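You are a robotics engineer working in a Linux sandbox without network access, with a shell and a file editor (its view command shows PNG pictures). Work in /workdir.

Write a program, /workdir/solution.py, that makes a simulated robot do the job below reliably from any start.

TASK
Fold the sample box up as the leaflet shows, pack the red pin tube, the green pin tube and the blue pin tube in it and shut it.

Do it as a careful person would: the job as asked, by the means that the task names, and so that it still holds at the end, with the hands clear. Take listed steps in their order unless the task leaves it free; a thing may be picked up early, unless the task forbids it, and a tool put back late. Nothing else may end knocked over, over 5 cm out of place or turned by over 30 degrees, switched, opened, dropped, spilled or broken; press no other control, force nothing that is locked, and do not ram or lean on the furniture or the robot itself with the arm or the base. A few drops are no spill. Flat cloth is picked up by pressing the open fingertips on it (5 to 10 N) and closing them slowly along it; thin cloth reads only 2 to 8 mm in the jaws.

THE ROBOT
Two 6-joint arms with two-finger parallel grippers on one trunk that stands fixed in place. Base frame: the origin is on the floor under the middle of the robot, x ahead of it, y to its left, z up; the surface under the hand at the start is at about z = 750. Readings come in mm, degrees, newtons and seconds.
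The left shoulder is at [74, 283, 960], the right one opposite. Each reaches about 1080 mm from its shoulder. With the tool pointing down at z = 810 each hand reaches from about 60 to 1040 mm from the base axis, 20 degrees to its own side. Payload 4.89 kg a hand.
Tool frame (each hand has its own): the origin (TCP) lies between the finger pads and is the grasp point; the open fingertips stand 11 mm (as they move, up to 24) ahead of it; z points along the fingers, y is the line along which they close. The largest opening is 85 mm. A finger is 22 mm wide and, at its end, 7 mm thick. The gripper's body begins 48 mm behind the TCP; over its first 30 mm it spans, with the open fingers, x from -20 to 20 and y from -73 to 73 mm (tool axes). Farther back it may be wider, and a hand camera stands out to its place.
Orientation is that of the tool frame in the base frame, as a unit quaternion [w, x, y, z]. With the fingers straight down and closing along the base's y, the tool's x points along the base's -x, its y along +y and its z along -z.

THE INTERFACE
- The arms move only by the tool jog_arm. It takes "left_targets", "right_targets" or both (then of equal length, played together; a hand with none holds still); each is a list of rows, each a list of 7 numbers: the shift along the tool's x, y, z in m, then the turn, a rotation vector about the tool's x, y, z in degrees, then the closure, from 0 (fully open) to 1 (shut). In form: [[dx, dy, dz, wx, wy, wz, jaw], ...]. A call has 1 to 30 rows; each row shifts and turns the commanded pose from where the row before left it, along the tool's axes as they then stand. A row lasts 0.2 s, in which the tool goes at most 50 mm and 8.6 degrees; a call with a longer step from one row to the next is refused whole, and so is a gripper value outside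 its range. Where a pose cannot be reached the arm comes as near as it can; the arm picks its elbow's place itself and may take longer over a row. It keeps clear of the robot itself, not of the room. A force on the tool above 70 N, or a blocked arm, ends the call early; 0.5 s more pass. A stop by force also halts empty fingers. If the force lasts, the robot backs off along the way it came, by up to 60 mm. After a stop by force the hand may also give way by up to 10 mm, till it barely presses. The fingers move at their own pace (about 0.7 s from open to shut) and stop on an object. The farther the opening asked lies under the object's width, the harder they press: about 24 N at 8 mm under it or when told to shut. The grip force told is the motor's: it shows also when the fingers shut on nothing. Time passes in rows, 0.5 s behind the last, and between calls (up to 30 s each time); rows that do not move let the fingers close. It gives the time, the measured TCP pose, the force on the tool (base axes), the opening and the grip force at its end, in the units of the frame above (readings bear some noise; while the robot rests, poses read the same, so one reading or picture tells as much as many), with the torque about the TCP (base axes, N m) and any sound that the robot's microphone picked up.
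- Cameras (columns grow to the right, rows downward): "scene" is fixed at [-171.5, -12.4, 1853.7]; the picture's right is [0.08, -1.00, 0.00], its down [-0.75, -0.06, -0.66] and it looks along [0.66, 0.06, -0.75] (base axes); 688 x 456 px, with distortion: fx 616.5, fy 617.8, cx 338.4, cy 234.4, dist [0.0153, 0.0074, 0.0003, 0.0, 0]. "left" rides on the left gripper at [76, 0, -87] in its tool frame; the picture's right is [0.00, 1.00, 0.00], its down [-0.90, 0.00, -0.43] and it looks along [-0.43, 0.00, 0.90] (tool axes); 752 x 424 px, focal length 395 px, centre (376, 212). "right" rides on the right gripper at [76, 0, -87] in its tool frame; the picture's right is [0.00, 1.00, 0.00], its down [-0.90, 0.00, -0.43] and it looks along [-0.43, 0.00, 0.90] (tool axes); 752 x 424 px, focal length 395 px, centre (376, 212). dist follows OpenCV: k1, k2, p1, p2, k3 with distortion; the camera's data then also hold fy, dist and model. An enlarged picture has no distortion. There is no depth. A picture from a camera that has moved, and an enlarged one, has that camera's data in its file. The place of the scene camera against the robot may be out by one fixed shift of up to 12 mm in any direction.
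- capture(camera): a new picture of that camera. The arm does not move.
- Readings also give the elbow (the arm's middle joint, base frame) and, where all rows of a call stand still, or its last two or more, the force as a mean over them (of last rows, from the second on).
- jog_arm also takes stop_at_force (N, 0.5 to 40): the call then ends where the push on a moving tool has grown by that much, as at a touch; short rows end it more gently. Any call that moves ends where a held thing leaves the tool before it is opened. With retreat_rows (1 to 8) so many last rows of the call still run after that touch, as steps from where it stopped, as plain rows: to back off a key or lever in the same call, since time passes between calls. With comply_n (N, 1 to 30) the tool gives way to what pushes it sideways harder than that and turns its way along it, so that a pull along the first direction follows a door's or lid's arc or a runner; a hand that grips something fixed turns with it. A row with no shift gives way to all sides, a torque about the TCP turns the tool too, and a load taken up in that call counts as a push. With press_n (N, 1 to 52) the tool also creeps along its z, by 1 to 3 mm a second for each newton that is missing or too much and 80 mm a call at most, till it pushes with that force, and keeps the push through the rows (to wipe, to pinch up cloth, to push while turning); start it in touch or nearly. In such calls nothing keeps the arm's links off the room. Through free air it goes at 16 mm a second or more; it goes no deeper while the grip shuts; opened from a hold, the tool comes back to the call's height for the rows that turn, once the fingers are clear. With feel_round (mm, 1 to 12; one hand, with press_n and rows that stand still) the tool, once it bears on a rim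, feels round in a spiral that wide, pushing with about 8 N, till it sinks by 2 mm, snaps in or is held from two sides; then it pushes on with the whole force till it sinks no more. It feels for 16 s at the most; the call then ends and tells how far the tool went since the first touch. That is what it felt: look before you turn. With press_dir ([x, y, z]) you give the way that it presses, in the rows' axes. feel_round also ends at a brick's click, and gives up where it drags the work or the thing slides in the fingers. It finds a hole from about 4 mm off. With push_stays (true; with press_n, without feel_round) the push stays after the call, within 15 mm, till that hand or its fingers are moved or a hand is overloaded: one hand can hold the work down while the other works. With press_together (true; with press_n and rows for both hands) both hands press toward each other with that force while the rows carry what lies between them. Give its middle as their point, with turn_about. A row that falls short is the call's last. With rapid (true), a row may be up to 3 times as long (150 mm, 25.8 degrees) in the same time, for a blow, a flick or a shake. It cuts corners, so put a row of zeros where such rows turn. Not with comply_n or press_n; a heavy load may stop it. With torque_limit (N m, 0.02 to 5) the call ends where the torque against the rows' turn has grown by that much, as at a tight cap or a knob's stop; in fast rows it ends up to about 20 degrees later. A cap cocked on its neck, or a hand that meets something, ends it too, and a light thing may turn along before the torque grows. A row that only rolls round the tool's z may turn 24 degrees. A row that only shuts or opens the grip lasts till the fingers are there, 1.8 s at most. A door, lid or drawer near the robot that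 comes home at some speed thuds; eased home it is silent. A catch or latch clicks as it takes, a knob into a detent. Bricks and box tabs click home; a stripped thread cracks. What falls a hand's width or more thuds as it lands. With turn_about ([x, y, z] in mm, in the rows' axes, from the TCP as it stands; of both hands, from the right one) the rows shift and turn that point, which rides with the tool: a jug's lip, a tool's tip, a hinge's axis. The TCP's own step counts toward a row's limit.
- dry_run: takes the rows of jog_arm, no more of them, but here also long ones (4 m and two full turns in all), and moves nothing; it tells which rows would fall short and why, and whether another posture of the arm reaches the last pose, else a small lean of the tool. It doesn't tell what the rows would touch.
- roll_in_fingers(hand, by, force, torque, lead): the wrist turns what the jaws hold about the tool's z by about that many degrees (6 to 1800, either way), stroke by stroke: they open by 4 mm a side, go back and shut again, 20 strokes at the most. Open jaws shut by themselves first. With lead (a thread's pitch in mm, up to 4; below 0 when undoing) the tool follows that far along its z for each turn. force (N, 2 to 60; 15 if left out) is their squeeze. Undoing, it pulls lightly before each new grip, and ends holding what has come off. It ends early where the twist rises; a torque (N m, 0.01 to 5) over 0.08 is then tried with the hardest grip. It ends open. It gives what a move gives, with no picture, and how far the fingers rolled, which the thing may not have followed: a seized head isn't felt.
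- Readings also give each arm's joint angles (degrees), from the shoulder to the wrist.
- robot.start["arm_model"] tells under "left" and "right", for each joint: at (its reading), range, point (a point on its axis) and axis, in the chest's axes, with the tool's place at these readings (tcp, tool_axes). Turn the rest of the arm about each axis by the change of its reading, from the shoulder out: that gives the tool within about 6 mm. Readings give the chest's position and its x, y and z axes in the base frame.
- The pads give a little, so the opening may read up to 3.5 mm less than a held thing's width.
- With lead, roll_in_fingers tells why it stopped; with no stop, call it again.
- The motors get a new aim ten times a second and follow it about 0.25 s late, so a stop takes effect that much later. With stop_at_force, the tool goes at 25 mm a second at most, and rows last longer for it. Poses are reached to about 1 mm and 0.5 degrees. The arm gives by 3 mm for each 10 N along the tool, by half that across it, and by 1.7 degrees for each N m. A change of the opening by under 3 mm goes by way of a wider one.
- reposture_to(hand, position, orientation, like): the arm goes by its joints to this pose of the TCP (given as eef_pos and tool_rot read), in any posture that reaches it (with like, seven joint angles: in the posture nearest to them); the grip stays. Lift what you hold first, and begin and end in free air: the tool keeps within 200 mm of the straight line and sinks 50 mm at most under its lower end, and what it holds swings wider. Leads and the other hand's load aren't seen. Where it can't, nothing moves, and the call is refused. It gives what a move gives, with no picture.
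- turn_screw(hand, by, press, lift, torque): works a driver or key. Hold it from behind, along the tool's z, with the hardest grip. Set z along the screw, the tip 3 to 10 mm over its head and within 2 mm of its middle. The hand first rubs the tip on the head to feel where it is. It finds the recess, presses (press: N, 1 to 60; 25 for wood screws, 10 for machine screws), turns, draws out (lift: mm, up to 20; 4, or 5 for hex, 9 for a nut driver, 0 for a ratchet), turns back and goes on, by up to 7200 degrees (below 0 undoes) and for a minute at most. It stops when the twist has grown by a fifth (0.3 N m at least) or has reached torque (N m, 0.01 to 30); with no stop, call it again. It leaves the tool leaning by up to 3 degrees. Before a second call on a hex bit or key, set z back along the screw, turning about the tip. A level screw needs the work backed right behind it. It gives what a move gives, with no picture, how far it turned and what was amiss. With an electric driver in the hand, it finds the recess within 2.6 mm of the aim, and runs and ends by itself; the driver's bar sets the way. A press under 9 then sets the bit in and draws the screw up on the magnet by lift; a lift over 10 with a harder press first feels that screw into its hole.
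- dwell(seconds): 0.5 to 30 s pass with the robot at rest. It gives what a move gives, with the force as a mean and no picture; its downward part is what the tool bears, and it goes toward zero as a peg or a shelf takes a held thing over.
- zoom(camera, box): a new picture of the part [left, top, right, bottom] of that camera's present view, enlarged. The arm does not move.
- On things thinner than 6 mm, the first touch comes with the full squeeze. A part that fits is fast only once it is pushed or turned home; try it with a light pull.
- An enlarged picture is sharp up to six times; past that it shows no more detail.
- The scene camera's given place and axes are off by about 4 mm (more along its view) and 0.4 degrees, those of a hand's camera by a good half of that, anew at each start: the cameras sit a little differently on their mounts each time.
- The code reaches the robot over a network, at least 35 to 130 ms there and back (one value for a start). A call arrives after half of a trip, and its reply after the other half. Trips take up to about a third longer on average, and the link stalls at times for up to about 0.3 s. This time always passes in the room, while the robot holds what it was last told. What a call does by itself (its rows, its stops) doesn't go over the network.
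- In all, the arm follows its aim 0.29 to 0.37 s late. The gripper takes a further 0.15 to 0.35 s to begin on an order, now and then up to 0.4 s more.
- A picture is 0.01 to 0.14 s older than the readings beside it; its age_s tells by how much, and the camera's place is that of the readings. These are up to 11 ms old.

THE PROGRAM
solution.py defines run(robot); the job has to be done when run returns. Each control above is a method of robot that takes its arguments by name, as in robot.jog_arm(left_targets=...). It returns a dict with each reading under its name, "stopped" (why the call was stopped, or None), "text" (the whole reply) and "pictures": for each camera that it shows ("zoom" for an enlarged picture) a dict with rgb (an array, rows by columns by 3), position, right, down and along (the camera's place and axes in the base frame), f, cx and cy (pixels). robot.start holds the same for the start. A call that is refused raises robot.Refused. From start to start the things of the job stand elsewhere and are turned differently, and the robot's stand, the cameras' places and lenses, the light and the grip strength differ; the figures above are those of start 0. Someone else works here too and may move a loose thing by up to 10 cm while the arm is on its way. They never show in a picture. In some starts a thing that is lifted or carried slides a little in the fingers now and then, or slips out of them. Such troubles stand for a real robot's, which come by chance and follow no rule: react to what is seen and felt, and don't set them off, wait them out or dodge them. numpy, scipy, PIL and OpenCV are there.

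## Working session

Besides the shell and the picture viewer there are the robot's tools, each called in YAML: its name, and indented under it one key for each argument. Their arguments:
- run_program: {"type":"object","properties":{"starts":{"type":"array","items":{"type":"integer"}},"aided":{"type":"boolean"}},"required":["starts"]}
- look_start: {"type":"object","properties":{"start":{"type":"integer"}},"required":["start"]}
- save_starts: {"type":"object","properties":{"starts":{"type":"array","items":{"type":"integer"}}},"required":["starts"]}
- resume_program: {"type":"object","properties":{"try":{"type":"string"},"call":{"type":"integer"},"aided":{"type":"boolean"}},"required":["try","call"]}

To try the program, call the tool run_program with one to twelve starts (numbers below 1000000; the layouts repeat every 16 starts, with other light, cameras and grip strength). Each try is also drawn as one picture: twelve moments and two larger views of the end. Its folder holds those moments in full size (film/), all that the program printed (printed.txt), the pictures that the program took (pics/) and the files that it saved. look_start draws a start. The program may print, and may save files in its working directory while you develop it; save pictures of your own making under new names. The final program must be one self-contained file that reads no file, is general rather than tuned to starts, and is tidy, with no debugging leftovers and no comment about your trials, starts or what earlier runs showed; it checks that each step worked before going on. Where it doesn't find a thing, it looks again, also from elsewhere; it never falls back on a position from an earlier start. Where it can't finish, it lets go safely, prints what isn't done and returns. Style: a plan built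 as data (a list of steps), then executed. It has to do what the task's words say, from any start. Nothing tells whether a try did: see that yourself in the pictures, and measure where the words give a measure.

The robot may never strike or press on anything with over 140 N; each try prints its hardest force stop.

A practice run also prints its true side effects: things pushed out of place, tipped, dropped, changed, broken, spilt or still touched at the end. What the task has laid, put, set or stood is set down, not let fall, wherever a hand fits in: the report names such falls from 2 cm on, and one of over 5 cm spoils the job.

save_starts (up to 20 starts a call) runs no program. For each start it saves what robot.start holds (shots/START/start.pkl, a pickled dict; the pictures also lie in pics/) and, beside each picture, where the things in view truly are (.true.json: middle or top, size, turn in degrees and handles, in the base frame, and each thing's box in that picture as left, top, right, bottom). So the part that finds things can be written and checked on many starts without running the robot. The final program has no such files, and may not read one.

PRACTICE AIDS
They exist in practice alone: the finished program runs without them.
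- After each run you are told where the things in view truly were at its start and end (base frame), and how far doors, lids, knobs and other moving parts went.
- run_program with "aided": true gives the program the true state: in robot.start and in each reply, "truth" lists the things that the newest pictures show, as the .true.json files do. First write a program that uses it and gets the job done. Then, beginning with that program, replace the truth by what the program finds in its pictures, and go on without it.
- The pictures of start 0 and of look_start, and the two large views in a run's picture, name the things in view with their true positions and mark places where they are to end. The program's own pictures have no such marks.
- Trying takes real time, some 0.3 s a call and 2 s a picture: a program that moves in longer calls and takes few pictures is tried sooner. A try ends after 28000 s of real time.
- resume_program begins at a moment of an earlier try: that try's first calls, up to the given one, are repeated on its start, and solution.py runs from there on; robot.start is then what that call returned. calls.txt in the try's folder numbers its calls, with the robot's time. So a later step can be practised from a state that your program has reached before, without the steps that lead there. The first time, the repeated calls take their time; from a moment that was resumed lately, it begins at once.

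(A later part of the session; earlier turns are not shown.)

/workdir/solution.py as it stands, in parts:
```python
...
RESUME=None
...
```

```bash
cd /workdir/dev; ./l 070_start3208 "raise the"; for s in 1012 3200 3206 3202 3203 3205 3207 3209 3210 3214; do echo == $s; ./l 070_start$s "fold up the flap" | grep -v cast | cut -c1-150; done; cat mk; cat ../src/t_dev.py
```

```text
## 742 raise the back wall and the lid
 cast 36 left [0 -53 44] lean -80 40
 look 767 t1618 [608.1 -24 -46.1] FW92 WT73 IW102 BW27 L36 F61 RS91 RFE86 RBE96 RW98 LS88 LFE86 LBE96 LW96 cpu16.7
## 767 shut the lid with its wings and flap inside
 cast 42 left [-0 -53 44] lean -120 40
 look 801 t1714 [598.3 -31.8 -46.3] FW92 WT73 IW102 BW27 L72 F62 RS91 RFE86 RBE96 RW96 LS88 LFE86 LBE96 LW92 cpu14.6
 cast 42 left [-0 -53 44] lean -120 40
 look 837 t1813 [585 -43 -45.9] FW92 WT73 IW102 BW27 L81 F44 RS91 RFE86 RBE96 RW100 LS88 LFE86 LBE96 LW94 cpu14.5
 cast 42 left [-0 -53 44] lean -120 40
 look 875 t1921 [565.5 -61.6 -46.2] FW92 WT73 IW102 BW54 L54 F53 RS91 RFE86 RBE96 RW102 LS88 LFE86 LBE96 LW108 cpu19.8
 cast 42 left [0 -53 44] lean -120 40
 look 911 t2037 False [565.5 -61.6 -46.2] FW92 WT73 IW102 BW88 L92 F88 RS91 RFE86 RBE96 RW102 LS88 LFE86 LBE96 LW108 cpu41.6
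 look 921 t2077 False [565.5 -61.6 -46.2] FW92 WT73 IW102 BW88 L92 F88 RS91 RFE86 RBE96 RW102 LS88 LFE86 LBE96 LW108 cpu26.1
 look 933 t2119 [556.4 -69.9 -46.4] FW92 WT73 IW102 BW81 L36 F96 RS91 RFE86 RBE96 RW133 LS88 LFE86 LBE96 LW96 cpu16.3
== 1012

## 729 fold up the flap
 look 760 t1549 [617.2 -55 -45.2] FW92 WT78 IW98 F54 RS90 RFE82 RBE96 RW98 LS91 LFE82 LBE90 LW96 cpu3.0
## 760 raise the back wall and the lid
 look 783 t1612 [617.9 -55 -45 ] FW92 WT78 IW98 BW9 L36 F52 RS90 RFE82 RBE96 RW98 LS91 LFE82 LBE90 LW94 cpu14.8
 look 834 t1755 [618.2 -55.2 -44.8] FW92 WT78 IW98 BW6 L45 F47 RS90 RFE82 RBE96 RW98 LS90 LFE82 LBE88 LW94 cpu21.2
 dry 851 left hand would fall short: row 7, 8 (row 7: the arm would meet the other arm; short by 4.0 mm and 0.0 degrees; no clear posture reaches the 
 dry 852 left hand would fall short: row 7, 8 (row 7: the arm would meet the other arm; short by 4.0 mm and 0.0 degrees; no clear posture reaches the 
 dry 853 left hand would fall short: row 8 (row 8: the arm would meet the other arm; short by 23.0 mm and 0.0 degrees; no clear posture reaches the la
 dry 854 left hand would fall short: row 10 (row 10: the arm would meet the other arm; short by 22.0 mm and 0.0 degrees; no clear posture reaches the 
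 dry 855 left hand would fall short: row 8 (row 8: the arm would meet the other arm; short by 4.0 mm and 0.0 degrees; no clear posture reaches the las
 dry 856 left hand would fall short: row 8 (row 8: the arm would meet the other arm; short by 4.0 mm and 0.0 degrees; no clear posture reaches the las
 dry 857 left hand would fall short: row 9 (row 9: the arm would meet the other arm; short by 21.0 mm and 0.0 degrees; no clear posture reaches the la
 dry 858 left hand would fall short: row 12 (row 12: the arm would meet the other arm; short by 23.0 mm and 0.0 degrees; no clear posture reaches the 
 look 887 t1910 [617.5 -57.1 -46 ] FW92 WT78 IW98 BW10 L39 F56 RS90 RFE82 RBE96 RW98 LS91 LFE82 LBE88 LW96 cpu19.4
 look 935 t2074 [615.8 -58.7 -46.7] FW92 WT78 IW98 BW10 L39 F56 RS90 RFE82 RBE96 RW98 LS90 LFE82 LBE88 LW96 cpu20.4
== 3200

## 681 fold up the flap
 look 708 t1460 [593.4 28.5 -49.9] FW92 WT61 IW112 F57 RS88 RFE85 RBE96 RW98 LS90 LFE86 LBE90 LW94 cpu2.8
## 708 raise the back wall and the lid
 look 731 t1521 [593 28.4 -49.9] FW92 WT61 IW112 BW6 L40 F49 RS88 RFE85 RBE96 RW98 LS90 LFE86 LBE90 LW92 cpu15.7
 look 778 t1660 [593.9 28.4 -49.8] FW92 WT61 IW112 BW8 L38 F54 RS88 RFE85 RBE96 RW96 LS90 LFE86 LBE90 LW94 cpu20.6
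 look 824 t1812 [594.3 28.9 -49.9] FW92 WT61 IW112 BW9 L38 F57 RS92 RFE85 RBE94 RW96 LS90 LFE86 LBE92 LW96 cpu19.7
 look 868 t1971 [594.3 29 -49.9] FW92 WT61 IW112 BW10 L37 F60 RS90 RFE85 RBE93 RW94 LS90 LFE86 LBE90 LW96 cpu19.1
== 3206

## 695 fold up the flap
 look 724 t1533 [611.3 -30.9 -44.7] FW93 WT58 IW116 F56 RS91 RFE86 RBE92 RW98 LS90 LFE84 LBE92 LW95 cpu3.1
## 724 raise the back wall and the lid
 look 745 t1592 [611.1 -31 -44.8] FW93 WT58 IW116 BW16 L32 F60 RS91 RFE86 RBE92 RW98 LS90 LFE84 LBE92 LW97 cpu11.6
 look 768 t1665 [611.8 -31.2 -44.7] FW93 WT58 IW116 BW16 L36 F56 RS91 RFE86 RBE92 RW100 LS90 LFE84 LBE92 LW96 cpu13.9
 look 791 t1739 [612.2 -31.2 -44.7] FW93 WT58 IW116 BW15 L38 F56 RS91 RFE86 RBE92 RW100 LS90 LFE84 LBE92 LW96 cpu15.3
 look 812 t1811 [612.7 -30.9 -44.7] FW93 WT58 IW116 BW15 L38 F56 RS91 RFE86 RBE92 RW98 LS90 LFE84 LBE92 LW98 cpu13.8
== 3202

## 702 fold up the flap
 look 729 t1466 [698.4 -27.9 -1.1] FW90 WT81 IW94 F58 RS91 RFE86 RBE94 RW95 LS88 LFE82 LBE90 LW96 cpu3.2
## 729 raise the back wall and the lid
 look 754 t1519 [698.7 -28.2 -1.1] FW90 WT81 IW94 BW33 L34 F56 RS91 RFE86 RBE94 RW94 LS88 LFE82 LBE90 LW98 cpu11.2
## 754 shut the lid with its wings and flap inside
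 ! 775 stopped in row 1 (left hand): the held thing left the tool; the commanded pose is now the measured one [[-0.7, 0.0, 0.7], [0.6, -0.3, -0.4]]
 look 789 t1609 [700 -29.2 -1 ] FW90 WT81 IW94 BW87 L96 F87 RS91 RFE86 RBE94 RW94 LS88 LFE82 LBE90 LW98 cpu1.1
== 3203

## 703 fold up the flap
 look 732 t1428 [550 112.9 -48.1] FW92 WT58 IW116 F58 RS91 RFE84 RBE94 RW98 LS90 LFE86 LBE94 LW94 cpu2.6
## 732 raise the back wall and the lid
 look 757 t1490 [550.4 112.2 -48 ] FW92 WT58 IW116 BW33 L36 F50 RS91 RFE84 RBE94 RW100 LS90 LFE86 LBE94 LW94 cpu13.6
## 757 shut the lid with its wings and flap inside
 ! 776 stopped in row 4 (left hand): the held thing left the tool; the commanded pose is now the measured one [[0.2, 0.4, -0.1], [0.2, 0.4, -0.2]]
 look 794 t1579 [548.9 110.8 -47.9] FW92 WT58 IW116 BW87 L96 F87 RS91 RFE84 RBE94 RW100 LS90 LFE86 LBE94 LW94
== 3205

## 623 fold up the flap
 look 650 t1356 [570.3 83.3 -44.5] FW92 WT80 IW96 F60 RS91 RFE82 RBE94 RW96 LS90 LFE86 LBE90 LW92 cpu3.7
## 650 raise the back wall and the lid
 look 672 t1416 [570.5 83.3 -44.5] FW92 WT80 IW96 BW42 L25 F54 RS91 RFE82 RBE94 RW100 LS90 LFE86 LBE90 LW94 cpu17.3
## 672 shut the lid with its wings and flap inside
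 ! 690 stopped in row 5 (left hand): the held thing left the tool; the commanded pose is now the measured one [[0.3, -0.1, -1.2], [-0.5, 0.3, 0.1]]
 look 707 t1510 [565.5 77.9 -44.5] FW92 WT80 IW96 BW87 L95 F87 RS91 RFE82 RBE94 RW100 LS90 LFE86 LBE90 LW94 cpu1.3
== 3207

## 707 fold up the flap
 look 734 t1558 [591.4 54.1 -44.6] FW93 WT70 IW104 F60 RS91 RFE84 RBE94 RW100 LS90 LFE87 LBE90 LW95 cpu4.3
## 734 raise the back wall and the lid
 look 758 t1624 [591.6 53.9 -44.6] FW93 WT70 IW104 BW44 L21 F61 RS91 RFE84 RBE94 RW102 LS90 LFE87 LBE90 LW96 cpu15.7
## 758 shut the lid with its wings and flap inside
 ! 777 stopped in row 4 (left hand): the held thing left the tool; the commanded pose is now the measured one [[0.1, 0.1, -1.9], [0.2, -0.4, -0.3]]
 look 795 t1720 [591.3 52 -44.6] FW93 WT70 IW104 BW87 L92 F87 RS91 RFE84 RBE94 RW102 LS90 LFE87 LBE90 LW96 cpu1.0
== 3209

## 675 fold up the flap
 look 702 t1468 [590.7 10.6 -48.3] FW93 WT61 IW112 RS90 RFE84 RBE98 RW96 LS91 LFE86 LBE92 LW94 cpu5.0
 look 729 t1541 [590.5 10.4 -48.3] FW93 WT61 IW112 F56 RS90 RFE84 RBE98 RW96 LS91 LFE86 LBE92 LW94 cpu3.6
## 729 raise the back wall and the lid
 look 754 t1608 [590.8 10 -48.3] FW93 WT61 IW112 BW39 L32 F50 RS90 RFE84 RBE98 RW92 LS91 LFE86 LBE92 LW94 cpu16.3
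## 754 shut the lid with its wings and flap inside
 ! 773 stopped in row 4 (left hand): the held thing left the tool; the commanded pose is now the measured one [[0.5, 1.5, 2.1], [-0.2, 0.7, 0.0]]
 look 789 t1703 [589.3 7.7 -48.2] FW93 WT61 IW112 BW87 L97 F87 RS90 RFE84 RBE98 RW92 LS91 LFE86 LBE92 LW94 cpu1.0
== 3210

## 717 fold up the flap
 look 742 t1514 [597.2 60.3 -44 ] FW92 WT58 IW116 F60 RS90 RFE84 RBE94 RW95 LS91 LFE86 LBE92 LW95 cpu3.2
## 742 raise the back wall and the lid
 look 767 t1579 [597.4 60.3 -43.9] FW92 WT58 IW116 BW27 L36 F56 RS90 RFE84 RBE94 RW92 LS91 LFE86 LBE92 LW95 cpu15.2
## 767 shut the lid with its wings and flap inside
 ! 785 stopped in row 6 (left hand): the held thing left the tool; the commanded pose is now the measured one [[-0.6, -0.2, 0.1], [-0.2, 0.2, 1.2]]
 look 804 t1672 [593.7 56.9 -43.8] FW92 WT58 IW116 BW87 L95 F87 RS90 RFE84 RBE94 RW92 LS91 LFE86 LBE92 LW95 cpu1.4
== 3214

## 714 fold up the flap
 look 743 t1435 [679.4 -22 1.8] FW92 WT66 IW108 F62 RS91 RFE86 RBE92 RW96 LS90 LFE84 LBE94 LW92 cpu3.2
## 743 raise the back wall and the lid
 look 764 t1484 [681 -22.5 2 ] FW92 WT66 IW108 BW38 L29 F54 RS91 RFE86 RBE92 RW96 LS90 LFE84 LBE94 LW95 cpu12.4
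## 764 shut the lid with its wings and flap inside
 ! 784 stopped in row 4 (left hand): the held thing left the tool; the commanded pose is now the measured one [[0.9, 0.2, 0.7], [0.4, -0.1, -0.1]]
 look 801 t1575 [681.3 -30.8 1.9] FW92 WT66 IW108 BW87 L95 F87 RS91 RFE86 RBE92 RW96 LS90 LFE84 LBE94 LW95 cpu1.2
#!/usr/bin/env python3
"""mk [true] [stop=NAME] [resume=RUN:STEP_PREFIX] [extra=file] | final"""
import sys,pickle,glob
A=dict((a.split('=',1)+[True])[:2] for a in sys.argv[1:])
s=''.join(open(f'/workdir/src/p{i}.py').read().rstrip('\n')+'\n\n\n' for i in range(1,6)).rstrip('\n')+'\n'
if 'final' not in A:
    R=None
    if 'resume' in A:
        run,step=A['resume'].split(':'); d=glob.glob(f'/workdir/runs/{run}')[0]
        R=next(x for x in pickle.load(open(d+'/data.pkl','rb'))['states'] if x['step'].startswith(step)); R['step']=A.get('as',R['step']); print(d.split('/')[-1],'call',R['call'],R['step'])
    s+=f"\nTRUE_FOLDS={'true' in A}\nPEEK={A.get('peek')!r}\nSTOP={A.get('stop')!r}\nRESUME={R!r}\n"+open('/workdir/src/t_dev.py').read()
    if 'extra' in A: s+=open('/workdir/dev/'+A['extra']).read()
compile(s,'solution.py','exec'); open('/workdir/solution.py','w').write(s)


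import pickle,sys,time,traceback
np.set_printoptions(precision=1, suppress=True, linewidth=200)
SHORT=lambda n:''.join(w[0] for w in n.split()).upper()
def brief(a): return ' '.join(f'{SHORT(n)}{v:.0f}' for n,v in a.items() if abs(v)>1.5)
class Proxy:
    def __init__(s,r): s.r=r; s.dry=0; s.n=RESUME['call'] if RESUME else 0; s.Refused=r.Refused; s.start=r.start; s.truth={}; s.fresh={}; s.t=0; s.when={}
    def __getattr__(s,name):
        def call(**kw):
            s.n+=1; r=getattr(s.r,name)(**kw); s.t=r.get('time') or s.t
            if r.get('truth') is not None and r.get('pictures'):
                s.fresh={t['name'].replace('sample box ','').replace('lid wing','wing').replace('lid flap','flap'):t for t in r['truth']}; s.truth.update(s.fresh); s.when.update(dict.fromkeys(s.fresh,s.n))
            if name=='dry_run':
                if 'meet' in r['text']: print('   dry',s.n,r['text'][:150].replace('\n',' '))
                s.dry=1; return r
            if r.get('stopped'): print('   !',s.n,r['stopped'][:110],[r.get(h+'_force') for h in SIGN])
            for l in r['text'].splitlines():
                if l.startswith('heard') or 'short' in l and 'joints allow' not in l: print('   >',s.n,l[:150])
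            return r
        return call
    def angles(s): return {n:s.truth[n]['now'] for n in PANELS if n in s.truth and 'now' in s.truth[n] and s.when[n]>=s.n-1}
    def place(s):
        b=s.truth.get('sample box'); return b and np.array([*b['centre'][:2],b['yaw']])
_Job=Job
class Job(_Job):
    shots=[]; states=[]
    def picture(s,hand,masked=()):
        p=super().picture(hand,masked); r=s.robot
        s.shots.append(dict(call=r.n,hand=hand,nominal=p.nominal,focal=p.focal,centre=p.centre,spheres=np.vstack([s.arms.spheres(h) for h in SIGN]+list(masked)),aim=dict(s.arms.aim),gap=dict(s.arms.gap),truth=dict(r.truth),fresh=list(r.fresh),box=s.box and tuple(s.box),why=sys._getframe(1).f_code.co_name+'/'+sys._getframe(2).f_code.co_name,step=STEP[0]))
        return p
    def peek(s,tag='',half=170):
        r=s.robot
        if not hasattr(s,'sc'): s.sc=r.capture(camera='scene')['pictures']['scene']
        p=s.sc; d=s.box.frame[:3,3]+UP*30-p['position']; z=d@p['along']; u=p['f']*(d@p['right'])/z+p['cx']; v=p['f']*(d@p['down'])/z+p['cy']; w=p['f']*half/z
        r.zoom(camera='scene',box=[int(max(0,u-w)),int(max(0,v-w*.66)),int(min(687,u+w)),int(min(455,v+w*.66))])
        print('   peek',r.n,tag,brief({n:v for n,v in r.angles().items() if n in r.fresh}),r.place()-s.box.place,[s.arms.force(h).round().tolist() for h in SIGN],[s.arms.opening(h) for h in SIGN])
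    def locate(s,pictures):
        r=s.robot
        if TRUE_FOLDS: s.box=s.box.folded({n:(v if abs(v)>1.5 else 0) for n,v in r.angles().items()})
        t0=time.process_time(); ok=super().locate(pictures)
        print(f'   look {r.n} t{r.t:.0f}',ok,s.box.place,brief(s.box.angles),f'cpu{time.process_time()-t0:.1f}')
        if r.truth: print('      err',wrap(s.box.place-r.place()),' '.join(f'{SHORT(n)}{v:.0f}({s.box.angles[n]-v:+.0f})' for n,v in r.angles().items() if abs(s.box.angles[n]-v)>4))
        return ok
    def follow(s,paths,step=8,turn=8):
        if not (PEEK and STEP[0].startswith(tuple(PEEK.split(',')))): return super().follow(paths,step,turn)
        n=max(map(len,paths.values()))
        if n<16 and "stand" in STEP[0] or n<3: super().follow(paths,step,turn); return s.peek()
        k=4 if n>20 else 2
        for i in range(0,n,k): super().follow({h:p[i:i+k] or p[-1:] for h,p in paths.items()},step,turn); s.peek(f'{i+k}/{n}')
    def cast(s,stroke):
        c=super().cast(stroke)
        if c.worker: print('   cast',round(c.score),c.worker,seen_from(s.box.frame,carried(c.hold,TIP)).round(),'lean',round(wrap(bearing(-c.hold[:2,2])-s.box.place[2])),round(np.degrees(np.arccos(-c.hold[2,2]))))
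        return c
    def inspect(s,hand,colour):
        p=super().inspect(hand,colour); m=s.tubes[colour]; t=s.robot.truth.get(colour+' pin tube')
        print('   tube',s.robot.n,colour,m[:3,3],round(bearing(m[:2,0])),'in box',seen_from(s.box.frame,m[:3,3])[:2],t and ('err',seen_from(m,t['centre']),round(wrap(bearing(m[:2,0])-t['yaw']+180),1)))
        return p
    def ridge_pose(s,hand):
        m=super().ridge_pose(hand); print('   ridge',s.robot.n,'opening',s.arms.opening(OTHER[hand]),seen_from(s.box.frame,carried(m,TIP)).round(),round(s.freedom(hand,[(m,0)]))); return m
    def holds_tube(s,h):
        x=super().holds_tube(h); s.width=s.arms.opening(h) if x else getattr(s,'width',0); return x
    def note_packed(s,c,n):
        super().note_packed(c,n); t=s.robot.truth; print('   packed',s.width,[(k[0],m[:2,3],round((bearing(m[:2,0])+90)%180-90,1),t and seen_from(planar(*s.robot.place()),t[k+' pin tube']['centre'])[:2]) for k,m in s.packed.items()])
STEP=['']
_carry=carry_out
def carry_out(job,step):
    outer=STEP[0]; STEP[0]=step.name
    if RESUME and not RESUME.get('on'):
        if step.name!=RESUME['step']: return True
        RESUME['on']=True; st=pickle.loads(RESUME['state'])
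        job.mounts.update(st['mounts']); job.box=Box(*st['box']); job.leaflet=Leaflet.__new__(Leaflet); job.leaflet.__dict__=st['leaflet']; job.__dict__.update(st['rest']); job.surveyed=True
    if STOP and step.name.startswith(STOP): raise SystemExit
    print('##',job.robot.n,step.name)
    if job.leaflet: job.states.append(dict(call=job.robot.n,step=step.name,state=pickle.dumps(dict(mounts=job.mounts,box=tuple(job.box),leaflet=job.leaflet.__dict__,rest={k:v for k,v in job.__dict__.items() if k not in ('robot','arms','mounts','box','leaflet','sc')}))))
    JOB[:]=[job]
    try: return _carry(job,step)
    finally:
        STEP[0]=outer
        if step.name.startswith('bring'): print('##',job.robot.n,outer)
_run=run; JOB=[]
def run(robot):
    out=sys.stdout; sys.stdout=open('log.txt','w')
    try: _run(Proxy(robot))
    except SystemExit: pass
    except Exception: print(traceback.format_exc())
    sys.stdout.close(); sys.stdout=out
    pickle.dump(dict(shots=Job.shots,states=Job.states,mounts=JOB and JOB[0].mounts),open('data.pkl','wb'))
```

```bash
cd /workdir/src; cat p2.py; sed -n 1,140p p1.py
```

```text
# ---------------------------------------------------------------- the box

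CARD = 3.0
HALF_LENGTH, HALF_WIDTH = 96.5, 56.6
WALL, WALL_TOP, INNER_WALL, LID, FLAP = 38.0, 6.7, 35.6, 102.9, 28.9
RIM = WALL + CARD
BLANK_MIDDLE = np.array([0.0, 43.0, 0.0])
TUBE_LENGTH, TUBE_WIDTH = 160.0, 20.0
SLEEVE = ((-10.0, 78.0), (-9.5, 9.5), (0.0, 17.0))  # the coloured half, within its rounded edges

Panel = namedtuple("Panel", "parent hinge outline")


def mirrored(points):
    return [(-x, y) for x, y in reversed(points)]


def build_panels():
    """The flat blank. A hinge frame has x pointing from the crease out over its panel."""
    def panel(parent, x, y, direction, outline):
        return Panel(parent, planar(x, y, direction), np.array(outline, float))

    def across(parent, y, half):
        return panel(parent, 0, y, 90 * np.sign(y), half + mirrored(half))

    panels = {
        "base": across(None, 0, [(96.5, -56.6), (96.5, 56.6)]),
        "front wall": across("base", -56.6, [(97.8, -94.7), (97.8, -56.6)]),
        "wall top": across("front wall", -94.7, [(93, -101.4), (93.2, -94.7)]),
        "inner wall": across("wall top", -101.4, [(35.7, -137), (37.3, -140), (68.5, -140), (70.5, -137),
                                                  (90.5, -137), (93, -101.4)]),
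        "back wall": across("base", 56.6, [(96.3, 56.6), (96.3, 94.6)]),
        "lid": across("back wall", 94.6, [(92.6, 94.6), (92.6, 197.5)]),
        "flap": across("lid", 197.5, [(87, 197.5), (76, 226.4)])}
    for end, s, turned in (("right", 1, list), ("left", -1, mirrored)):
        side = end + " side"
        panels[side] = panel("base", 96.5 * s, 0, 90 - 90 * s,
                             turned([(96.5, -54.5), (134.2, -54.5), (134.2, 54.5), (96.5, 54.5)]))
        panels[end + " front ear"] = panel(side, 116 * s, -53.1, -90, turned(
            [(99.5, -53.1), (99.5, -102), (122.3, -102), (132.3, -82.5), (132.3, -53.1)]))
        panels[end + " back ear"] = panel(side, 116 * s, 53.1, 90, turned(
            [(99.5, 53.1), (132.3, 53.1), (132.3, 79), (122.3, 98.5), (99.5, 98.5)]))
        panels[end + " wing"] = panel("lid", 92 * s, 155, 90 - 90 * s, turned(
            [(92, 101.3), (99, 102.7), (106, 108), (113, 117), (121.7, 133), (121.7, 178.5), (92, 190)]))
    return panels


def rim_samples(outline, spacing=4.0):
    """Points along an anticlockwise outline, and the outward normals there."""
    points, normals = [], []
    for a, b in zip(outline, np.roll(outline, -1, axis=0)):
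        count = int(np.linalg.norm(b - a) / spacing) + 1
        points += [(*(a + (b - a) * (k + 0.5) / count), 0) for k in range(count)]
        normals += [unit([b[1] - a[1], a[0] - b[0], 0])] * count
    return np.array(points), np.array(normals)


def face_samples(outline, spacing=9.0):
    grid = itertools.product(*(np.arange(lo + 6, hi, spacing) for lo, hi in zip(outline.min(0), outline.max(0))))
    inside = [(x, y, 0) for x, y in grid if cv2.pointPolygonTest(np.float32(outline), (x, y), True) > 3]
    return np.vstack([rim_samples(outline)[0], np.reshape(inside, (-1, 3))])


def cut_edges(name):
    """The sides of a panel's outline that do not lie along a crease."""
    hinges = [panel.hinge for other, panel in PANELS.items() if name in (other, panel.parent)]
    corners = np.c_[PANELS[name].outline, np.zeros(len(PANELS[name].outline))]
    sides = np.stack([corners, np.roll(corners, -1, axis=0)], axis=1)
    return sides[[all(abs(seen_from(hinge, side)[:, 0]).max() > 1.6 for hinge in hinges) for side in sides]]


PANELS = build_panels()
CUTS = {name: cut_edges(name) for name in PANELS}
RIMS = {name: rim_samples(panel.outline) for name, panel in PANELS.items()}
FACES = {name: face_samples(panel.outline) for name, panel in PANELS.items()}


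class Box(namedtuple("Box", "place angles")):
    """Where the box lies (x, y, yaw) and how far each crease is folded."""

    @property
    def frame(self):
        return planar(*self.place, z=TABLE)

    @property
    def middle(self):
        return carried(self.frame, BLANK_MIDDLE)

    def at(self, place):
        return Box(np.array(place, float), self.angles)

    def centred(self, middle, yaw):
        return self.at((*(middle[:2] - (spin(UP * yaw) @ BLANK_MIDDLE)[:2]), yaw))

    def folded(self, angles):
        return Box(self.place, {**self.angles, **angles})

    def panel_poses(self):
        poses = {"base": lifted(self.frame, CARD / 2)}
        for name, (parent, hinge, _) in PANELS.items():
            if parent:
                crease, fold = hinge[:3, 3], spin(-hinge[:3, 1] * self.angles[name])
                poses[name] = poses[parent] @ with_point_at(crease, fold, crease)
        return poses

    def points(self):
        return np.vstack([carried(m, FACES[name]) for name, m in self.panel_poses().items()])

    def raised_points(self):
        points = self.points()
        return points[points[:, 2] > TABLE + 7]

    def faces(self):
        return [carried(m, np.c_[PANELS[name].outline, np.full(len(PANELS[name].outline), z)])
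                for name, m in self.panel_poses().items() for z in (-CARD / 2, CARD / 2)]


FLAT = Box(np.zeros(3), dict.fromkeys(PANELS, 0.0))


"""Fold the sample box, pack the three pin tubes in it and shut it.

Lengths are in mm, angles in degrees and poses are 4 x 4 matrices. A path is a
list of (tool pose, finger gap) pairs. The box frame has its origin on the table
under the middle of the base, x along the long side and y toward the lid.
"""
import itertools
import re
from collections import namedtuple
from contextlib import suppress
from functools import partial

import cv2
import numpy as np
from scipy.optimize import least_squares
from scipy.spatial import cKDTree
from scipy.spatial.transform import Rotation

TABLE = 750.0
UP = np.array([0.0, 0.0, 1.0])
X_AXIS = np.array([1.0, 0.0, 0.0])
Y_AXIS = np.array([0.0, 1.0, 0.0])


class Trouble(Exception):
    """A step cannot go on as planned."""


# ---------------------------------------------------------------- geometry

def unit(v):
    return np.asarray(v, float) / np.linalg.norm(v)


def cross(a, b):
    return np.array([a[1] * b[2] - a[2] * b[1], a[2] * b[0] - a[0] * b[2], a[0] * b[1] - a[1] * b[0]])


def heading(angle):
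    return np.array([np.cos(np.radians(angle)), np.sin(np.radians(angle))])


def bearing(v):
    return np.degrees(np.arctan2(v[1], v[0]))


def wrap(angle):
    return (angle + 180) % 360 - 180


def spin(vector):
    return cv2.Rodrigues(np.radians(np.asarray(vector, float)))[0]


def turn_between(a, b):
    return Rotation.from_matrix(a[:3, :3].T @ b[:3, :3]).as_rotvec(degrees=True)


def pose(position=(0, 0, 0), axes=np.eye(3)):
    m = np.eye(4)
    m[:3, :3], m[:3, 3] = axes, position
    return m


def planar(x, y, yaw=0.0, z=0.0):
    return pose((x, y, z), spin(UP * yaw))


def lifted(m, height):
    return pose(UP * height) @ m


def carried(m, points):
    return np.asarray(points, float) @ m[:3, :3].T + m[:3, 3]


def seen_from(m, points):
    return (np.asarray(points, float) - m[:3, 3]) @ m[:3, :3]


def axes_of(z, x):
    z = unit(z)
    x = unit(x - z * (z @ x))
    return np.array([x, cross(z, x), z]).T


def leaning(azimuth, tilt):
    """Tool z when the wrist leans toward the azimuth."""
    cos, sin = heading(tilt)
    return -np.array([*(heading(azimuth) * sin), cos])


def with_point_at(position, axes, point):
    return pose(np.asarray(position, float) - axes @ point, axes)


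ROLLS = np.array([np.eye(4), planar(0, 0, 180)])


def placed(path, frame, roll=ROLLS[0]):
    return [(frame @ m @ roll, gap) for m, gap in path]


def some(items, count):
    return [items[i] for i in np.unique(np.linspace(0, len(items) - 1, count).round().astype(int))]


# ---------------------------------------------------------------- the robot's shape

SIGN = {"left": 1, "right": -1}
OTHER = {"left": "right", "right": "left"}
SHOULDER = {hand: np.array([60.0, 420.0 * s, 960.0]) for hand, s in SIGN.items()}
UPPER_ARM, FOREARM, WRIST_OFFSET, WRIST_LINK, HAND_LENGTH = 425.0, 392.0, 134.0, 100.0, 242.0
OPEN = 85.0
GAP_STEP = 4.0  # the fingers make smaller changes by way of a wider opening
FINGER_HALF_WIDTH = 11.0
FINGER_PROFILE = ((0.0, 0.0), (4.9, 0.0), (12.3, 7.5))  # (out from the pad, back from the tip)
ASIDE = {hand: pose((430, 400 * s, 1080), axes_of(-UP, -X_AXIS)) for hand, s in SIGN.items()}

Posture = namedtuple("Posture", "reach margin roll link spheres")


def tip_length(gap):
    """How far the fingertips stand ahead of the TCP."""
    return np.sqrt(57.1 ** 2 - (gap / 2 - 6) ** 2) - 33.0


TIP = np.array([0.0, 0.0, tip_length(0)])
TIP_CORNERS = np.array([(x * half, y * out, -back) for x in (-1, 1) for y in (-1, 1)
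                        for half, (out, back) in zip((FINGER_HALF_WIDTH, 7), FINGER_PROFILE[1:])])


def hand_spheres(gap):
    tip, half = tip_length(gap), gap / 2
    finger = np.array([(0, half + 3, tip - 9, 11), (0, half + 5, tip - 28, 13), (0, half + 17, tip - 46, 17),
                       (0, 0.3 * gap + 36, tip - 67, 18), (0, 0.12 * gap + 52, -62 - 0.28 * gap, 17),
                       (0, 20, -85, 25)])
    body = [(0, 0, -62, 25), (0, 0, -120, 41), (0, 0, -160, 41), (0, 0, -200, 42), (0, 0, -242, 48),
            (0, 0, -270, 42), (-40, 0, -100, 25), (82, 0, -98, 24), (55, 0, -110, 12)]
    return np.vstack([finger, finger * (1, -1, 1, 1), body])
```

```bash
cd /workdir/dev; cp -r ../src /tmp/src_070; ./mk "resume=070_start3201:raise the" peek=raise stop=shut; cat > /tmp/one.py <<'E'
E
cat x6.py | head -40
```

```text
070_start3201 call 716 raise the back wall and the lid

_c2=carry_out
def carry_out(job,step):
    if step.name==RESUME['step']:
        act=step.action
        def first(attempt):
            if attempt==0:
                job.expect({'front wall':8,'wall top':6,'inner wall':45}); job.look()
            act(attempt+2)
        step=step._replace(action=first,tries=1)
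    return _c2(job,step)
```

```bash
cd /workdir/dev; cat > x7.py <<'E'

_c2=carry_out
def carry_out(job,step):
    if step.name==RESUME['step']:
        step=step._replace(tries=1)
    return _c2(job,step)
E
./mk "resume=070_start3201:raise the" peek=raise stop=shut extra=x7.py
```

```text
070_start3201 call 716 raise the back wall and the lid
```

resume_program:
  try: "070_start3201"
  call: 716
  aided: true

```text
start 3201: the program ran to its end; ended at 1541 s after 47 calls; force stops 0; side effects: none; picture: runs/071_start3201/film.png
truly, at the start (base frame, mm): sample box middle [801.0, 71.0, 751.0], turned -40.0 degrees; red pin tube middle [547.0, 14.0, 760.0], turned -136.0 degrees; sample box inside top [802.0, 72.0, 753.0], turned -40.0 degrees; green pin tube middle [614.0, -153.0, 760.0], turned 61.0 degrees; blue pin tube middle [589.0, -57.0, 760.0], turned -137.0 degrees; sample box left back ear middle [761.0, 203.0, 751.0], turned to 0.0 degrees (shut 90.0, open 0.0); sample box left side middle [712.0, 146.0, 751.0], turned to 0.0 degrees (shut 90.0, open 0.0); sample box left lid wing middle [817.0, 252.0, 751.0], turned to 0.0 degrees (shut 90.0, open 0.0); sample box left front ear middle [663.0, 87.0, 751.0], turned to 0.0 degrees (shut 90.0, open 0.0); sample box back wall middle [850.0, 128.0, 751.0], turned to -0.0 degrees (shut 90.0, open 0.0); sample box lid middle [895.0, 182.0, 751.0], turned to -0.0 degrees (shut 90.0, open 0.0); sample box front wall middle [751.0, 13.0, 751.0], turned to -0.0 degrees (shut 90.0, open 0.0); sample box lid flap middle [938.0, 232.0, 751.0], turned to 0.0 degrees (shut 90.0, open 0.0); sample box wall top middle [737.0, -4.0, 751.0], turned to -0.0 degrees (shut 90.0, open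 0.0); sample box inner wall middle [723.0, -21.0, 751.0], turned to 0.0 degrees (shut 90.0, open 0.0); sample box right back ear middle [937.0, 53.0, 751.0], turned to 0.0 degrees (shut 90.0, open 0.0)
truly, at the end (base frame, mm): sample box middle [591.0, 56.0, 751.0], turned -46.0 degrees; red pin tube middle [576.0, 39.0, 763.0], turned -46.0 degrees; sample box inside top [592.0, 58.0, 753.0], turned -46.0 degrees; green pin tube middle [588.0, 56.0, 763.0], turned 134.0 degrees; blue pin tube middle [606.0, 72.0, 763.0], turned 135.0 degrees; sample box lid flap middle [671.0, 134.0, 887.0], turned to 58.7 degrees (shut 90.0, open 0.0); sample box left lid wing middle [592.0, 184.0, 834.0], turned to 93.0 degrees (shut 90.0, open 0.0); sample box lid middle [664.0, 127.0, 827.0], turned to 22.5 degrees (shut 90.0, open 0.0); sample box wall top middle [553.0, 19.0, 790.0], turned to 85.1 degrees (shut 90.0, open 0.0); sample box left back ear middle [577.0, 147.0, 771.0], turned to 90.8 degrees (shut 90.0, open 0.0); sample box left side middle [524.0, 126.0, 771.0], turned to 88.6 degrees (shut 90.0, open 0.0); sample box front wall middle [550.0, 17.0, 771.0], turned to 89.2 degrees (shut 90.0, open 0.0); sample box inner wall middle [555.0, 22.0, 771.0], turned to 93.8 degrees (shut 90.0, open 0.0); sample box right lid wing middle [719.0, 53.0, 834.0], turned to 91.8 degrees (shut 90.0, open 0.0); sample box right side middle [659.0, -13.0, 771.0], turned to 88.6 degrees (shut 90.0, open 0.0); sample box left front ear middle [502.0, 72.0, 771.0], turned to 89.4 degrees (shut 90.0, open 0.0)
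truly, parts that move: sample box left back ear turns from 90 (shut) to 0 (open) degrees: 0 at the start, -22 to 164.2 on the way, 90.8 at the end; sample box left side turns from 90 (shut) to 0 (open) degrees: 0 at the start, 0 to 143.7 on the way, 88.6 at the end; sample box left lid wing turns from 90 (shut) to 0 (open) degrees: 0 at the start, 0 to 168.4 on the way, 93 at the end; sample box left front ear turns from 90 (shut) to 0 (open) degrees: 0 at the start, -22.1 to 151 on the way, 89.4 at the end; sample box back wall turns from 90 (shut) to 0 (open) degrees: -0 at the start, -0.2 to 90.1 on the way, 46.2 at the end; sample box lid turns from 90 (shut) to 0 (open) degrees: -0 at the start, -0.1 to 46 on the way, 22.5 at the end; sample box front wall turns from 90 (shut) to 0 (open) degrees: -0 at the start, -0 to 90.8 on the way, 89.2 at the end; sample box lid flap turns from 90 (shut) to 0 (open) degrees: 0 at the start, 0 to 115.5 on the way, 58.7 at the end
```

```bash
cd /workdir/dev; cat ../runs/071_start3201/log.txt | cut -c1-220; sed -n 716,740p ../runs/070_start3201/calls.txt | cut -c1-200; sed -n 140,297p ../src/p1.py
```

```text
done: find the blank, the leaflet and the tubes
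done: feel how far the table reaches
done: fold up the first side
done: fold up the second side
done: fold in the right front ear
done: fold in the right back ear
done: fold in the left front ear
done: fold in the left back ear
done: straighten the left side
done: straighten the right side
done: fold up the inner wall
done: stand the front wall up
done: roll the front wall over the ears and lock its tabs
done: pack the red pin tube
done: push the red pin tube to the front
done: pack the green pin tube
done: push the green pin tube to the front
done: pack the blue pin tube
done: push the blue pin tube to the front
done: push in the right back ear
done: push in the left back ear
done: fold up the left wing
done: fold up the right wing
done: fold up the flap
## 717 raise the back wall and the lid
   cast 36 left [ -0. -53.  44.] lean -100 40
   peek 725  FW90 WT85 IW94 RS89 RFE90 RBE93 LS89 LFE90 LBE91 [-1.1  1.3 -0.2] [[0.0, -0.0, 0.0], [-0.0, -1.0, 23.0]] [84.3, 0.0]
   peek 731 4/21 FW89 WT85 IW94 L2 F66 RS89 RBE93 RW92 LS89 LFE90 LW93 [-1.1  1.3 -0.2] [[2.0, 3.0, 0.0], [0.0, -2.0, 23.0]] [0.2, 0.0]
   peek 733 8/21 FW90 WT85 IW94 L15 F66 RS89 RBE93 RW92 LS89 LFE90 LW93 [-1.1  1.3 -0.2] [[1.0, 2.0, 0.0], [0.0, -1.0, 23.0]] [0.2, 0.0]
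   peek 735 12/21 FW90 WT85 IW94 BW50 L23 F66 RS89 RW92 LS89 LFE90 LW93 [-1.1  1.3 -0.2] [[1.0, 2.0, 4.0], [-1.0, -1.0, 22.0]] [0.2, 0.0]
   peek 737 16/21 FW90 WT85 IW94 BW66 L39 F62 RS89 RW92 LS89 LFE90 LW93 [-1.1  1.3 -0.2] [[-1.0, 1.0, 3.0], [-1.0, -2.0, 22.0]] [0.2, 0.0]
   peek 739 20/21 FW90 WT85 IW94 BW84 L46 F59 RS89 RW92 LS89 LFE90 LW93 [-1.1  1.3 -0.2] [[-1.0, -0.0, 2.0], [-1.0, -1.0, 22.0]] [0.2, 0.0]
   peek 741 24/21 FW90 WT85 IW94 BW90 L46 F59 RS89 RW92 LS89 LFE90 LW93 [-1.1  1.3 -0.2] [[-1.0, 0.0, 2.0], [-0.0, -2.0, 23.0]] [0.2, 0.0]
   peek 744 2/11 FW89 WT85 IW94 BW90 L39 F59 RS89 RW92 LS89 LFE90 LW93 [-1.1  1.3 -0.2] [[1.0, 0.0, 1.0], [-2.0, -1.0, 23.0]] [0.2, 0.0]
   peek 746 4/11 FW89 WT85 IW94 BW81 L36 F59 RS89 RW92 LS89 LFE90 LW93 [-1.1  1.3 -0.2] [[0.0, -0.0, 2.0], [-0.0, -1.0, 23.0]] [0.2, 0.0]
   peek 748 6/11 FW89 WT85 IW94 BW72 L33 F59 RS89 RW92 LS89 LFE90 LW93 [-1.1  1.3 -0.2] [[0.0, 0.0, 2.0], [-2.0, -1.0, 23.0]] [0.2, 0.0]
   peek 750 8/11 FW89 WT85 IW94 BW60 L33 F59 RS89 RW92 LS89 LFE90 LW93 [-1.1  1.3 -0.2] [[-0.0, 1.0, 1.0], [-1.0, -1.0, 22.0]] [0.2, 0.0]
   peek 752 10/11 FW89 WT85 IW94 BW49 L28 F59 RS89 RW92 LS89 LFE90 LW93 [-1.1  1.3 -0.2] [[0.0, 0.0, 2.0], [-2.0, -0.0, 23.0]] [0.2, 0.0]
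   peek 754 12/11 FW89 WT85 IW94 BW46 L23 F59 RS89 RW92 LS89 LFE90 LW93 [-1.1  1.3 -0.2] [[0.0, 0.0, -0.0], [-1.0, -2.0, 22.0]] [0.2, 0.0]
   look 763 t1540 True [591.9  54.8 -45.9] FW93 WT76 IW98 BW36 L36 F48 RS92 RFE82 RBE94 RW94 LS90 LFE84 LBE89 LW94 cpu14.4
      err [ 0.9 -1.2  0.1] WT85(-9) L22(+14) F59(-11) LFE89(-5)
done: raise the back wall and the lid
716 1473.7 s capture
717 1479.0 s dry_run
718 1486.1 s jog_arm
719 1488.4 s jog_arm
720 1490.3 s jog_arm
721 1490.5 s capture
722 1490.9 s dry_run
723 1497.2 s jog_arm
724 1499.1 s jog_arm
725 1505.8 s jog_arm
726 1510.7 s jog_arm
727 1512.3 s dwell
728 1515.8 s jog_arm
729 1516.0 s dry_run
730 1522.5 s jog_arm
731 1524.0 s jog_arm
732 1524.1 s dry_run
733 1531.6 s jog_arm
734 1531.7 s dry_run
735 1533.7 s jog_arm
736 1533.8 s capture
737 1534.0 s capture
738 1549.0 s dry_run
739 1551.9 s jog_arm
740 1552.0 s dry_run
    return np.vstack([finger, finger * (1, -1, 1, 1), body])


def posture(hand, m, gap=0.0):
    """The elbow-up posture for a tool pose: spare reach, least spare of all limits, and covering spheres."""
    s, z, shoulder = SIGN[hand], m[:3, 2], SHOULDER[hand]
    wrist = m[:3, 3] - HAND_LENGTH * z
    span = (wrist - shoulder)[:2]
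    skew = np.degrees(np.arcsin(min(1.0, WRIST_OFFSET / np.hypot(*span))))
    ahead = np.array([*heading(bearing(span) + s * skew), 0])
    across = cross(UP, ahead)
    link = unit(cross(z, across))
    knuckle = wrist - WRIST_LINK * link
    end = knuckle + s * WRIST_OFFSET * across
    length = np.linalg.norm(end - shoulder)
    along = min(UPPER_ARM, (length ** 2 + UPPER_ARM ** 2 - FOREARM ** 2) / (2 * length))
    line = (end - shoulder) / length
    elbow = shoulder + along * line + np.sqrt(max(0.0, UPPER_ARM ** 2 - along ** 2)) * cross(line, across)
    roll = bearing((-link @ m[:3, 0], link @ m[:3, 1]))
    reach = min(UPPER_ARM + FOREARM - 5 - length, length - 150)
    margin = min(reach, 175 - abs(roll), 78 - abs(np.degrees(np.arcsin(z @ across))))
    arm = [((knuckle + wrist) / 2, 42), (knuckle, 48), (knuckle - 25 * s * across, 42), ((knuckle + end) / 2, 42),
           (end, 48), (elbow, 62), (elbow - 138 * s * across, 65)]
    arm += [(elbow + (end - elbow) * k / 7, 42) for k in range(1, 7)]
    spheres = hand_spheres(gap)
    spheres[:, :3] = carried(m, spheres[:, :3])
    return Posture(reach, margin, roll, link, np.vstack([spheres, [(*p, r) for p, r in arm]]))


def clearance(a, b):
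    return (np.linalg.norm(a[:, None, :3] - b[None, :, :3], axis=2) - a[:, None, 3] - b[None, :, 3]).min()


def hand_distance(m, points):
    """Least distance from a shut hand, taken as rounded slabs, to the points."""
    if len(points) == 0:
        return np.inf
    slabs = np.array([  # x range, two (|y|, z) ends, radius
        (-11, 11, 3, 21, 3, -11, 3), (-7, 7, 8, 13, 8, -16, 4.8), (-14.5, 14.5, 7, -20, 26, -25, 7),
        (-17.5, 17.5, 26, -25, 54, -60, 7), (-19.5, 19.5, 9, -30, 13, -76, 6), (-12, 12, 0, -66, 15, -85, 22),
        (-10, 10, 30, -80, 54, -60, 8), (-37.5, 37.5, 0, -135, 0, -260, 37.5), (-30, 30, 0, -108, 30, -108, 8),
        (-53, -28, 0, -96, 0, -104, 18), (63, 100, 0, -95, 0, -100, 17)])
    local = seen_from(m, points)
    offset = np.c_[abs(local[:, 1]), local[:, 2]][:, None] - slabs[:, 2:4]
    run = slabs[:, 4:6] - slabs[:, 2:4]
    share = np.clip((offset * run).sum(-1) / (run * run).sum(-1), 0, 1)
    radial = np.linalg.norm(offset - share[..., None] * run, axis=-1) - slabs[:, 6]
    axial = np.maximum(slabs[:, 0] - local[:, :1], local[:, :1] - slabs[:, 1])
    return np.hypot(np.maximum(radial, 0), np.maximum(axial, 0)).min()


def glide(hand, a, b):
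    """Poses on the straight line from a to b that roll the way the wrist's range allows."""
    first, last = posture(hand, a).roll, posture(hand, b).roll
    count = int(max(abs(last - first) / 15, np.linalg.norm(a[:3, 3] - b[:3, 3]) / 75)) + 1
    poses = []
    for share in np.arange(1, count) / count:
        position, z = a[:3, 3] + (b - a)[:3, 3] * share, unit(a[:3, 2] + (b - a)[:3, 2] * share)
        link = posture(hand, pose(position, axes_of(z, X_AXIS))).link
        poses.append(pose(position, axes_of(z, -link)) @ planar(0, 0, first + (last - first) * share))
    return poses + [b]


def jog_row(a, b, gap):
    closure = np.clip(1 - GAP_STEP * round(gap / GAP_STEP) / OPEN, 0, 1)
    return [float(v) for v in (*seen_from(a, b[:3, 3]) / 1000, *turn_between(a, b), closure)]


class Arms:
    """Turns paths into jog rows and keeps track of the commanded poses."""

    def __init__(self, robot):
        self.robot = robot
        self.reading = robot.dwell(seconds=0.5)
        self.aim = {hand: self.measured(hand) for hand in SIGN}
        self.gap = {hand: float(np.clip(self.opening(hand), 0, OPEN)) for hand in SIGN}
        self.clicks = 0

    def measured(self, hand):
        w, x, y, z = self.reading[hand + "_tool_rot"]
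        return pose(self.reading[hand + "_eef_pos"], Rotation.from_quat([x, y, z, w]).as_matrix())

    def opening(self, hand):
        return self.reading[hand + "_finger_gap"]

    def force(self, hand):
        return np.array(self.reading[hand + "_force"])

    def spheres(self, hand):
        return posture(hand, self.aim[hand], self.gap[hand]).spheres

    def note(self, reading):
        self.reading = reading
        self.clicks += sum(line.count("click") for line in reading["text"].splitlines() if line.startswith("heard"))

    def wait(self, seconds):
        self.note(self.robot.dwell(seconds=seconds))

    def grip(self, hand, gap):
        self.move({hand: [(self.aim[hand], gap)] * 3})

    def shift(self, hand, by, step=8):
        self.move({hand: [(pose(by) @ self.aim[hand], self.gap[hand])] * 2}, step)

    def settle(self, hand):
        """In free air, drop the error that has built up between the aim and the true pose."""
        here = self.measured(hand)
        if np.linalg.norm(turn_between(here, self.aim[hand])) < 0.6:
            here[:3, :3] = self.aim[hand][:3, :3]
        self.aim[hand] = here

    def would_meet(self, hand, path):
        """Whether the robot finds its other arm in the way of a path."""
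        path = some(path, 30)
        rows = [jog_row(a, *b) for a, b in zip([self.aim[hand]] + [m for m, _ in path], path)]
        return "other arm" in self.robot.dry_run(**{hand + "_targets": rows})["text"]

    def subdivided(self, paths, step, turn):
        now = {hand: (self.aim[hand], self.gap[hand]) for hand in paths}
        rows = []
        for i in range(max(map(len, paths.values()))):
            goal = {hand: path[min(i, len(path) - 1)] for hand, path in paths.items()}
            legs = {hand: ((goal[hand][0] - m)[:3, 3], turn_between(m, goal[hand][0]), goal[hand][1] - gap)
                    for hand, (m, gap) in now.items()}
            count = 1 + int(max(max(np.linalg.norm(shift) / step, np.linalg.norm(twist) / turn)
                                for shift, twist, _ in legs.values()))
            for share in np.arange(1, count + 1) / count:
                rows.append({hand: (pose(shift * share) @ now[hand][0] @ pose(axes=spin(twist * share)),
                                    now[hand][1] + widen * share) for hand, (shift, twist, widen) in legs.items()})
            now = goal
        return rows

    def move(self, paths, step=40, turn=8, carrying=False, **options):
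        """Plays the hands' paths together. Returns whether they were followed to the end.

        Card that slides out from between the fingers stops the robot; unless carrying, the paths then go on.
        """
        rows = self.subdivided(paths, step, turn)
        while rows:
            targets = {hand + "_targets": [] for hand in rows[0]}
            for row in rows[:30]:
                for hand, (m, gap) in row.items():
                    targets[hand + "_targets"].append(jog_row(self.aim[hand], m, gap))
                    self.aim[hand], self.gap[hand] = m, gap
            self.note(self.robot.jog_arm(**targets, **options))
            why = self.reading["stopped"]
            if not why:
                rows = rows[30:]
                continue
            idle = {hand: (self.aim[hand], self.gap[hand]) for hand in SIGN}
            self.aim = {hand: self.measured(hand) for hand in SIGN}
            if carrying or "left the tool" not in why:
                return False
            rest = rows[int((re.findall(r"row (\d+)", why) or [30])[0]):] or rows[-1:]
            rows = self.subdivided({hand: [row.get(hand, idle[hand]) for row in rest] for hand in SIGN}, step, turn)
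        return True
```

```bash
cd /workdir/dev; ls ../runs/070_start3201 ../runs/070_start3201/film; ls ../runs/070_start3201/pics | tail -30 | tr '\n' ' '; cat v9.py; cat data.py
```

```text
../runs/070_start3201:
calls.txt
data.pkl
film
film.png
log.txt
pics
printed.txt
solution.py

../runs/070_start3201/film:
00_0s.png
01_68s.png
02_111s.png
03_197s.png
04_281s.png
05_459s.png
06_631s.png
07_921s.png
08_1077s.png
09_1333s.png
10_1572s.png
11_1839s.png
755_left.json 755_left.png 772_left.json 772_left.png 773_right.json 773_right.png 779_left.json 779_left.png 794_left.json 794_left.png 795_right.json 795_right.png 822_left.json 822_left.png 840_left.json 840_left.png 841_right.json 841_right.png 846_left.json 846_left.png 862_left.json 862_left.png 863_right.json 863_right.png 868_left.json 868_left.png 883_left.json 883_left.png 884_right.json 884_right.png """v9 RUN x y z half call... : crops round a point"""
import cv2,glob,sys,json,numpy as np
run=sys.argv[1]; P=np.array(sys.argv[2:5],float); half=float(sys.argv[5]); ims=[]
for c in sys.argv[6:]:
    f=glob.glob(f'/workdir/runs/{run}/pics/{int(c):03d}_*.png')[0]; j=json.load(open(f[:-3]+'json')); im=cv2.imread(f)
    d=P-j['position']; z=d@j['along']; u=j['f']*(d@j['right'])/z+j['cx']; v=j['f']*(d@j['down'])/z+j['cy']; sc=300/(j['f']*half/z)
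    im=cv2.warpAffine(im,np.array([[sc,0,300-sc*u],[0,sc,225-sc*v]]),(600,450),flags=cv2.INTER_CUBIC); im=(255*(im/255.)**.8).astype(np.uint8)
    ims.append(cv2.putText(im,f.split('/')[-1],(3,14),0,.5,(0,255,255)))
n=2 if len(ims)<5 else 3
while len(ims)%n: ims.append(ims[0]*0)
cv2.imwrite('/workdir/dev/v.png',np.vstack([np.hstack(ims[i:i+n]) for i in range(0,len(ims),n)]))
import pickle,glob,sys,os,re,time
exec(''.join(open(f'/workdir/src/p{i}.py').read()+'\n' for i in range(1,6)))
np.set_printoptions(precision=1, suppress=True, linewidth=200)
SHORT=lambda n:''.join(w[0] for w in n.split()).upper()
def brief(a): return ' '.join(f'{SHORT(n)}{v:.0f}' for n,v in a.items() if abs(v)>1.5)
def shots(run):
    d=glob.glob('/workdir/runs/'+run)[0]; D=pickle.load(open(d+'/data.pkl','rb'))
    fs=sorted((f for f in glob.glob(d+'/pics/*.png') if re.search('(left|right).png',f)),key=lambda f:int(os.path.basename(f).split('_')[0]))
    fs=[f for f in fs if not os.path.basename(f).startswith('000')][-len(D['shots']):]
    assert [s['hand'] for s in D['shots']]==[f.split('_')[-1][:-4] for f in fs],run
    for s,f in zip(D['shots'],fs): s['file']=f; s['mounts']=D['mounts']; s['run']=os.path.basename(d)
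    return D['shots']
def pic(s):
    m=s['nominal']
    return Picture(s['hand'],dict(position=m[:3,3],along=m[:3,2],right=m[:3,0],f=s['focal'],cx=s['centre'][0]+.5,cy=s['centre'][1]+.5,rgb=cv2.imread(s['file'])[...,::-1]),s['mounts'],s['spheres'])
def true_box(s):
    t=s['truth']; b=t['sample box']
    return FLAT.at((*b['centre'][:2],b['yaw'])).folded({n:t[n]['now'] for n in PANELS if n in t and 'now' in t[n]})
def looks(run):
    S=[s for s in shots(run) if s['why'].startswith('look')]
    return list(zip(S[::2],S[1::2]))
def crop(p,box,s,draw=False,size=(400,300),sc=1.6):
    im=cv2.imread(s['file']); c=p.project(box.frame[:3,3]+box.frame[:3,1]*40+UP*20)
    M=np.array([[sc,0,size[0]/2-sc*c[0]],[0,sc,size[1]/2-sc*c[1]]]); im=cv2.warpAffine(im,M,size,flags=cv2.INTER_CUBIC)
    im=(255*(im/255.)**.8).astype(np.uint8)
    if draw:
        for f in box.faces()[1::2]: cv2.polylines(im,[np.int32((p.project(f)*sc+M[:,2])*16)],True,(0,255,0),1,cv2.LINE_AA,4)
    cv2.putText(im,f"{s['run']} {s['call']}",(3,12),0,.4,(0,255,255)); return im
def sheet(ims,c=4):
    while len(ims)%c: ims.append(ims[0]*0)
    cv2.imwrite('/workdir/dev/v.png',np.vstack([np.hstack(ims[i:i+c]) for i in range(0,len(ims),c)]))
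class FA:
    def spheres(s,h): return posture(h,s.aim[h],s.gap[h]).spheres
def job_at(run,step):
    D=pickle.load(open(glob.glob('/workdir/runs/'+run)[0]+'/data.pkl','rb')); st=pickle.loads(next(x for x in D['states'] if x['step'].startswith(step))['state'])
    job=Job.__new__(Job); job.mounts=st['mounts']; job.box=Box(*st['box']); job.leaflet=Leaflet.__new__(Leaflet); job.leaflet.__dict__=st['leaflet']; job.__dict__.update(st['rest']); job.arms=FA(); job.arms.aim=dict(ASIDE); job.arms.gap={h:0 for h in SIGN}; return job
def who(a,b):
    d=np.linalg.norm(a[:, None, :3] - b[None, :, :3], axis=2) - a[:, None, 3] - b[None, :, 3]; return round(d.min()),tuple(map(int,np.unravel_index(d.argmin(),d.shape)))
def raw(f):
    import json
    j=json.load(open(f[:-3]+'json')); h='left' if 'left' in f else 'right'; j['rgb']=cv2.imread(f)[...,::-1]
    cam=axes_of(j['along'],np.array(j['right'])); tool=cam@np.array([[0,1,0],[-.903,0,-.43],[-.43,0,.903]]); m=with_point_at(j['position'],tool,CAMERA)
    return Picture(h,j,{h:np.zeros(6)},posture(h,m,OPEN).spheres)
```

```bash
cd /workdir/dev; python3 v9.py 070_start3201 625 88 780 130 772 773 794 795
```

```text
(no output)
```

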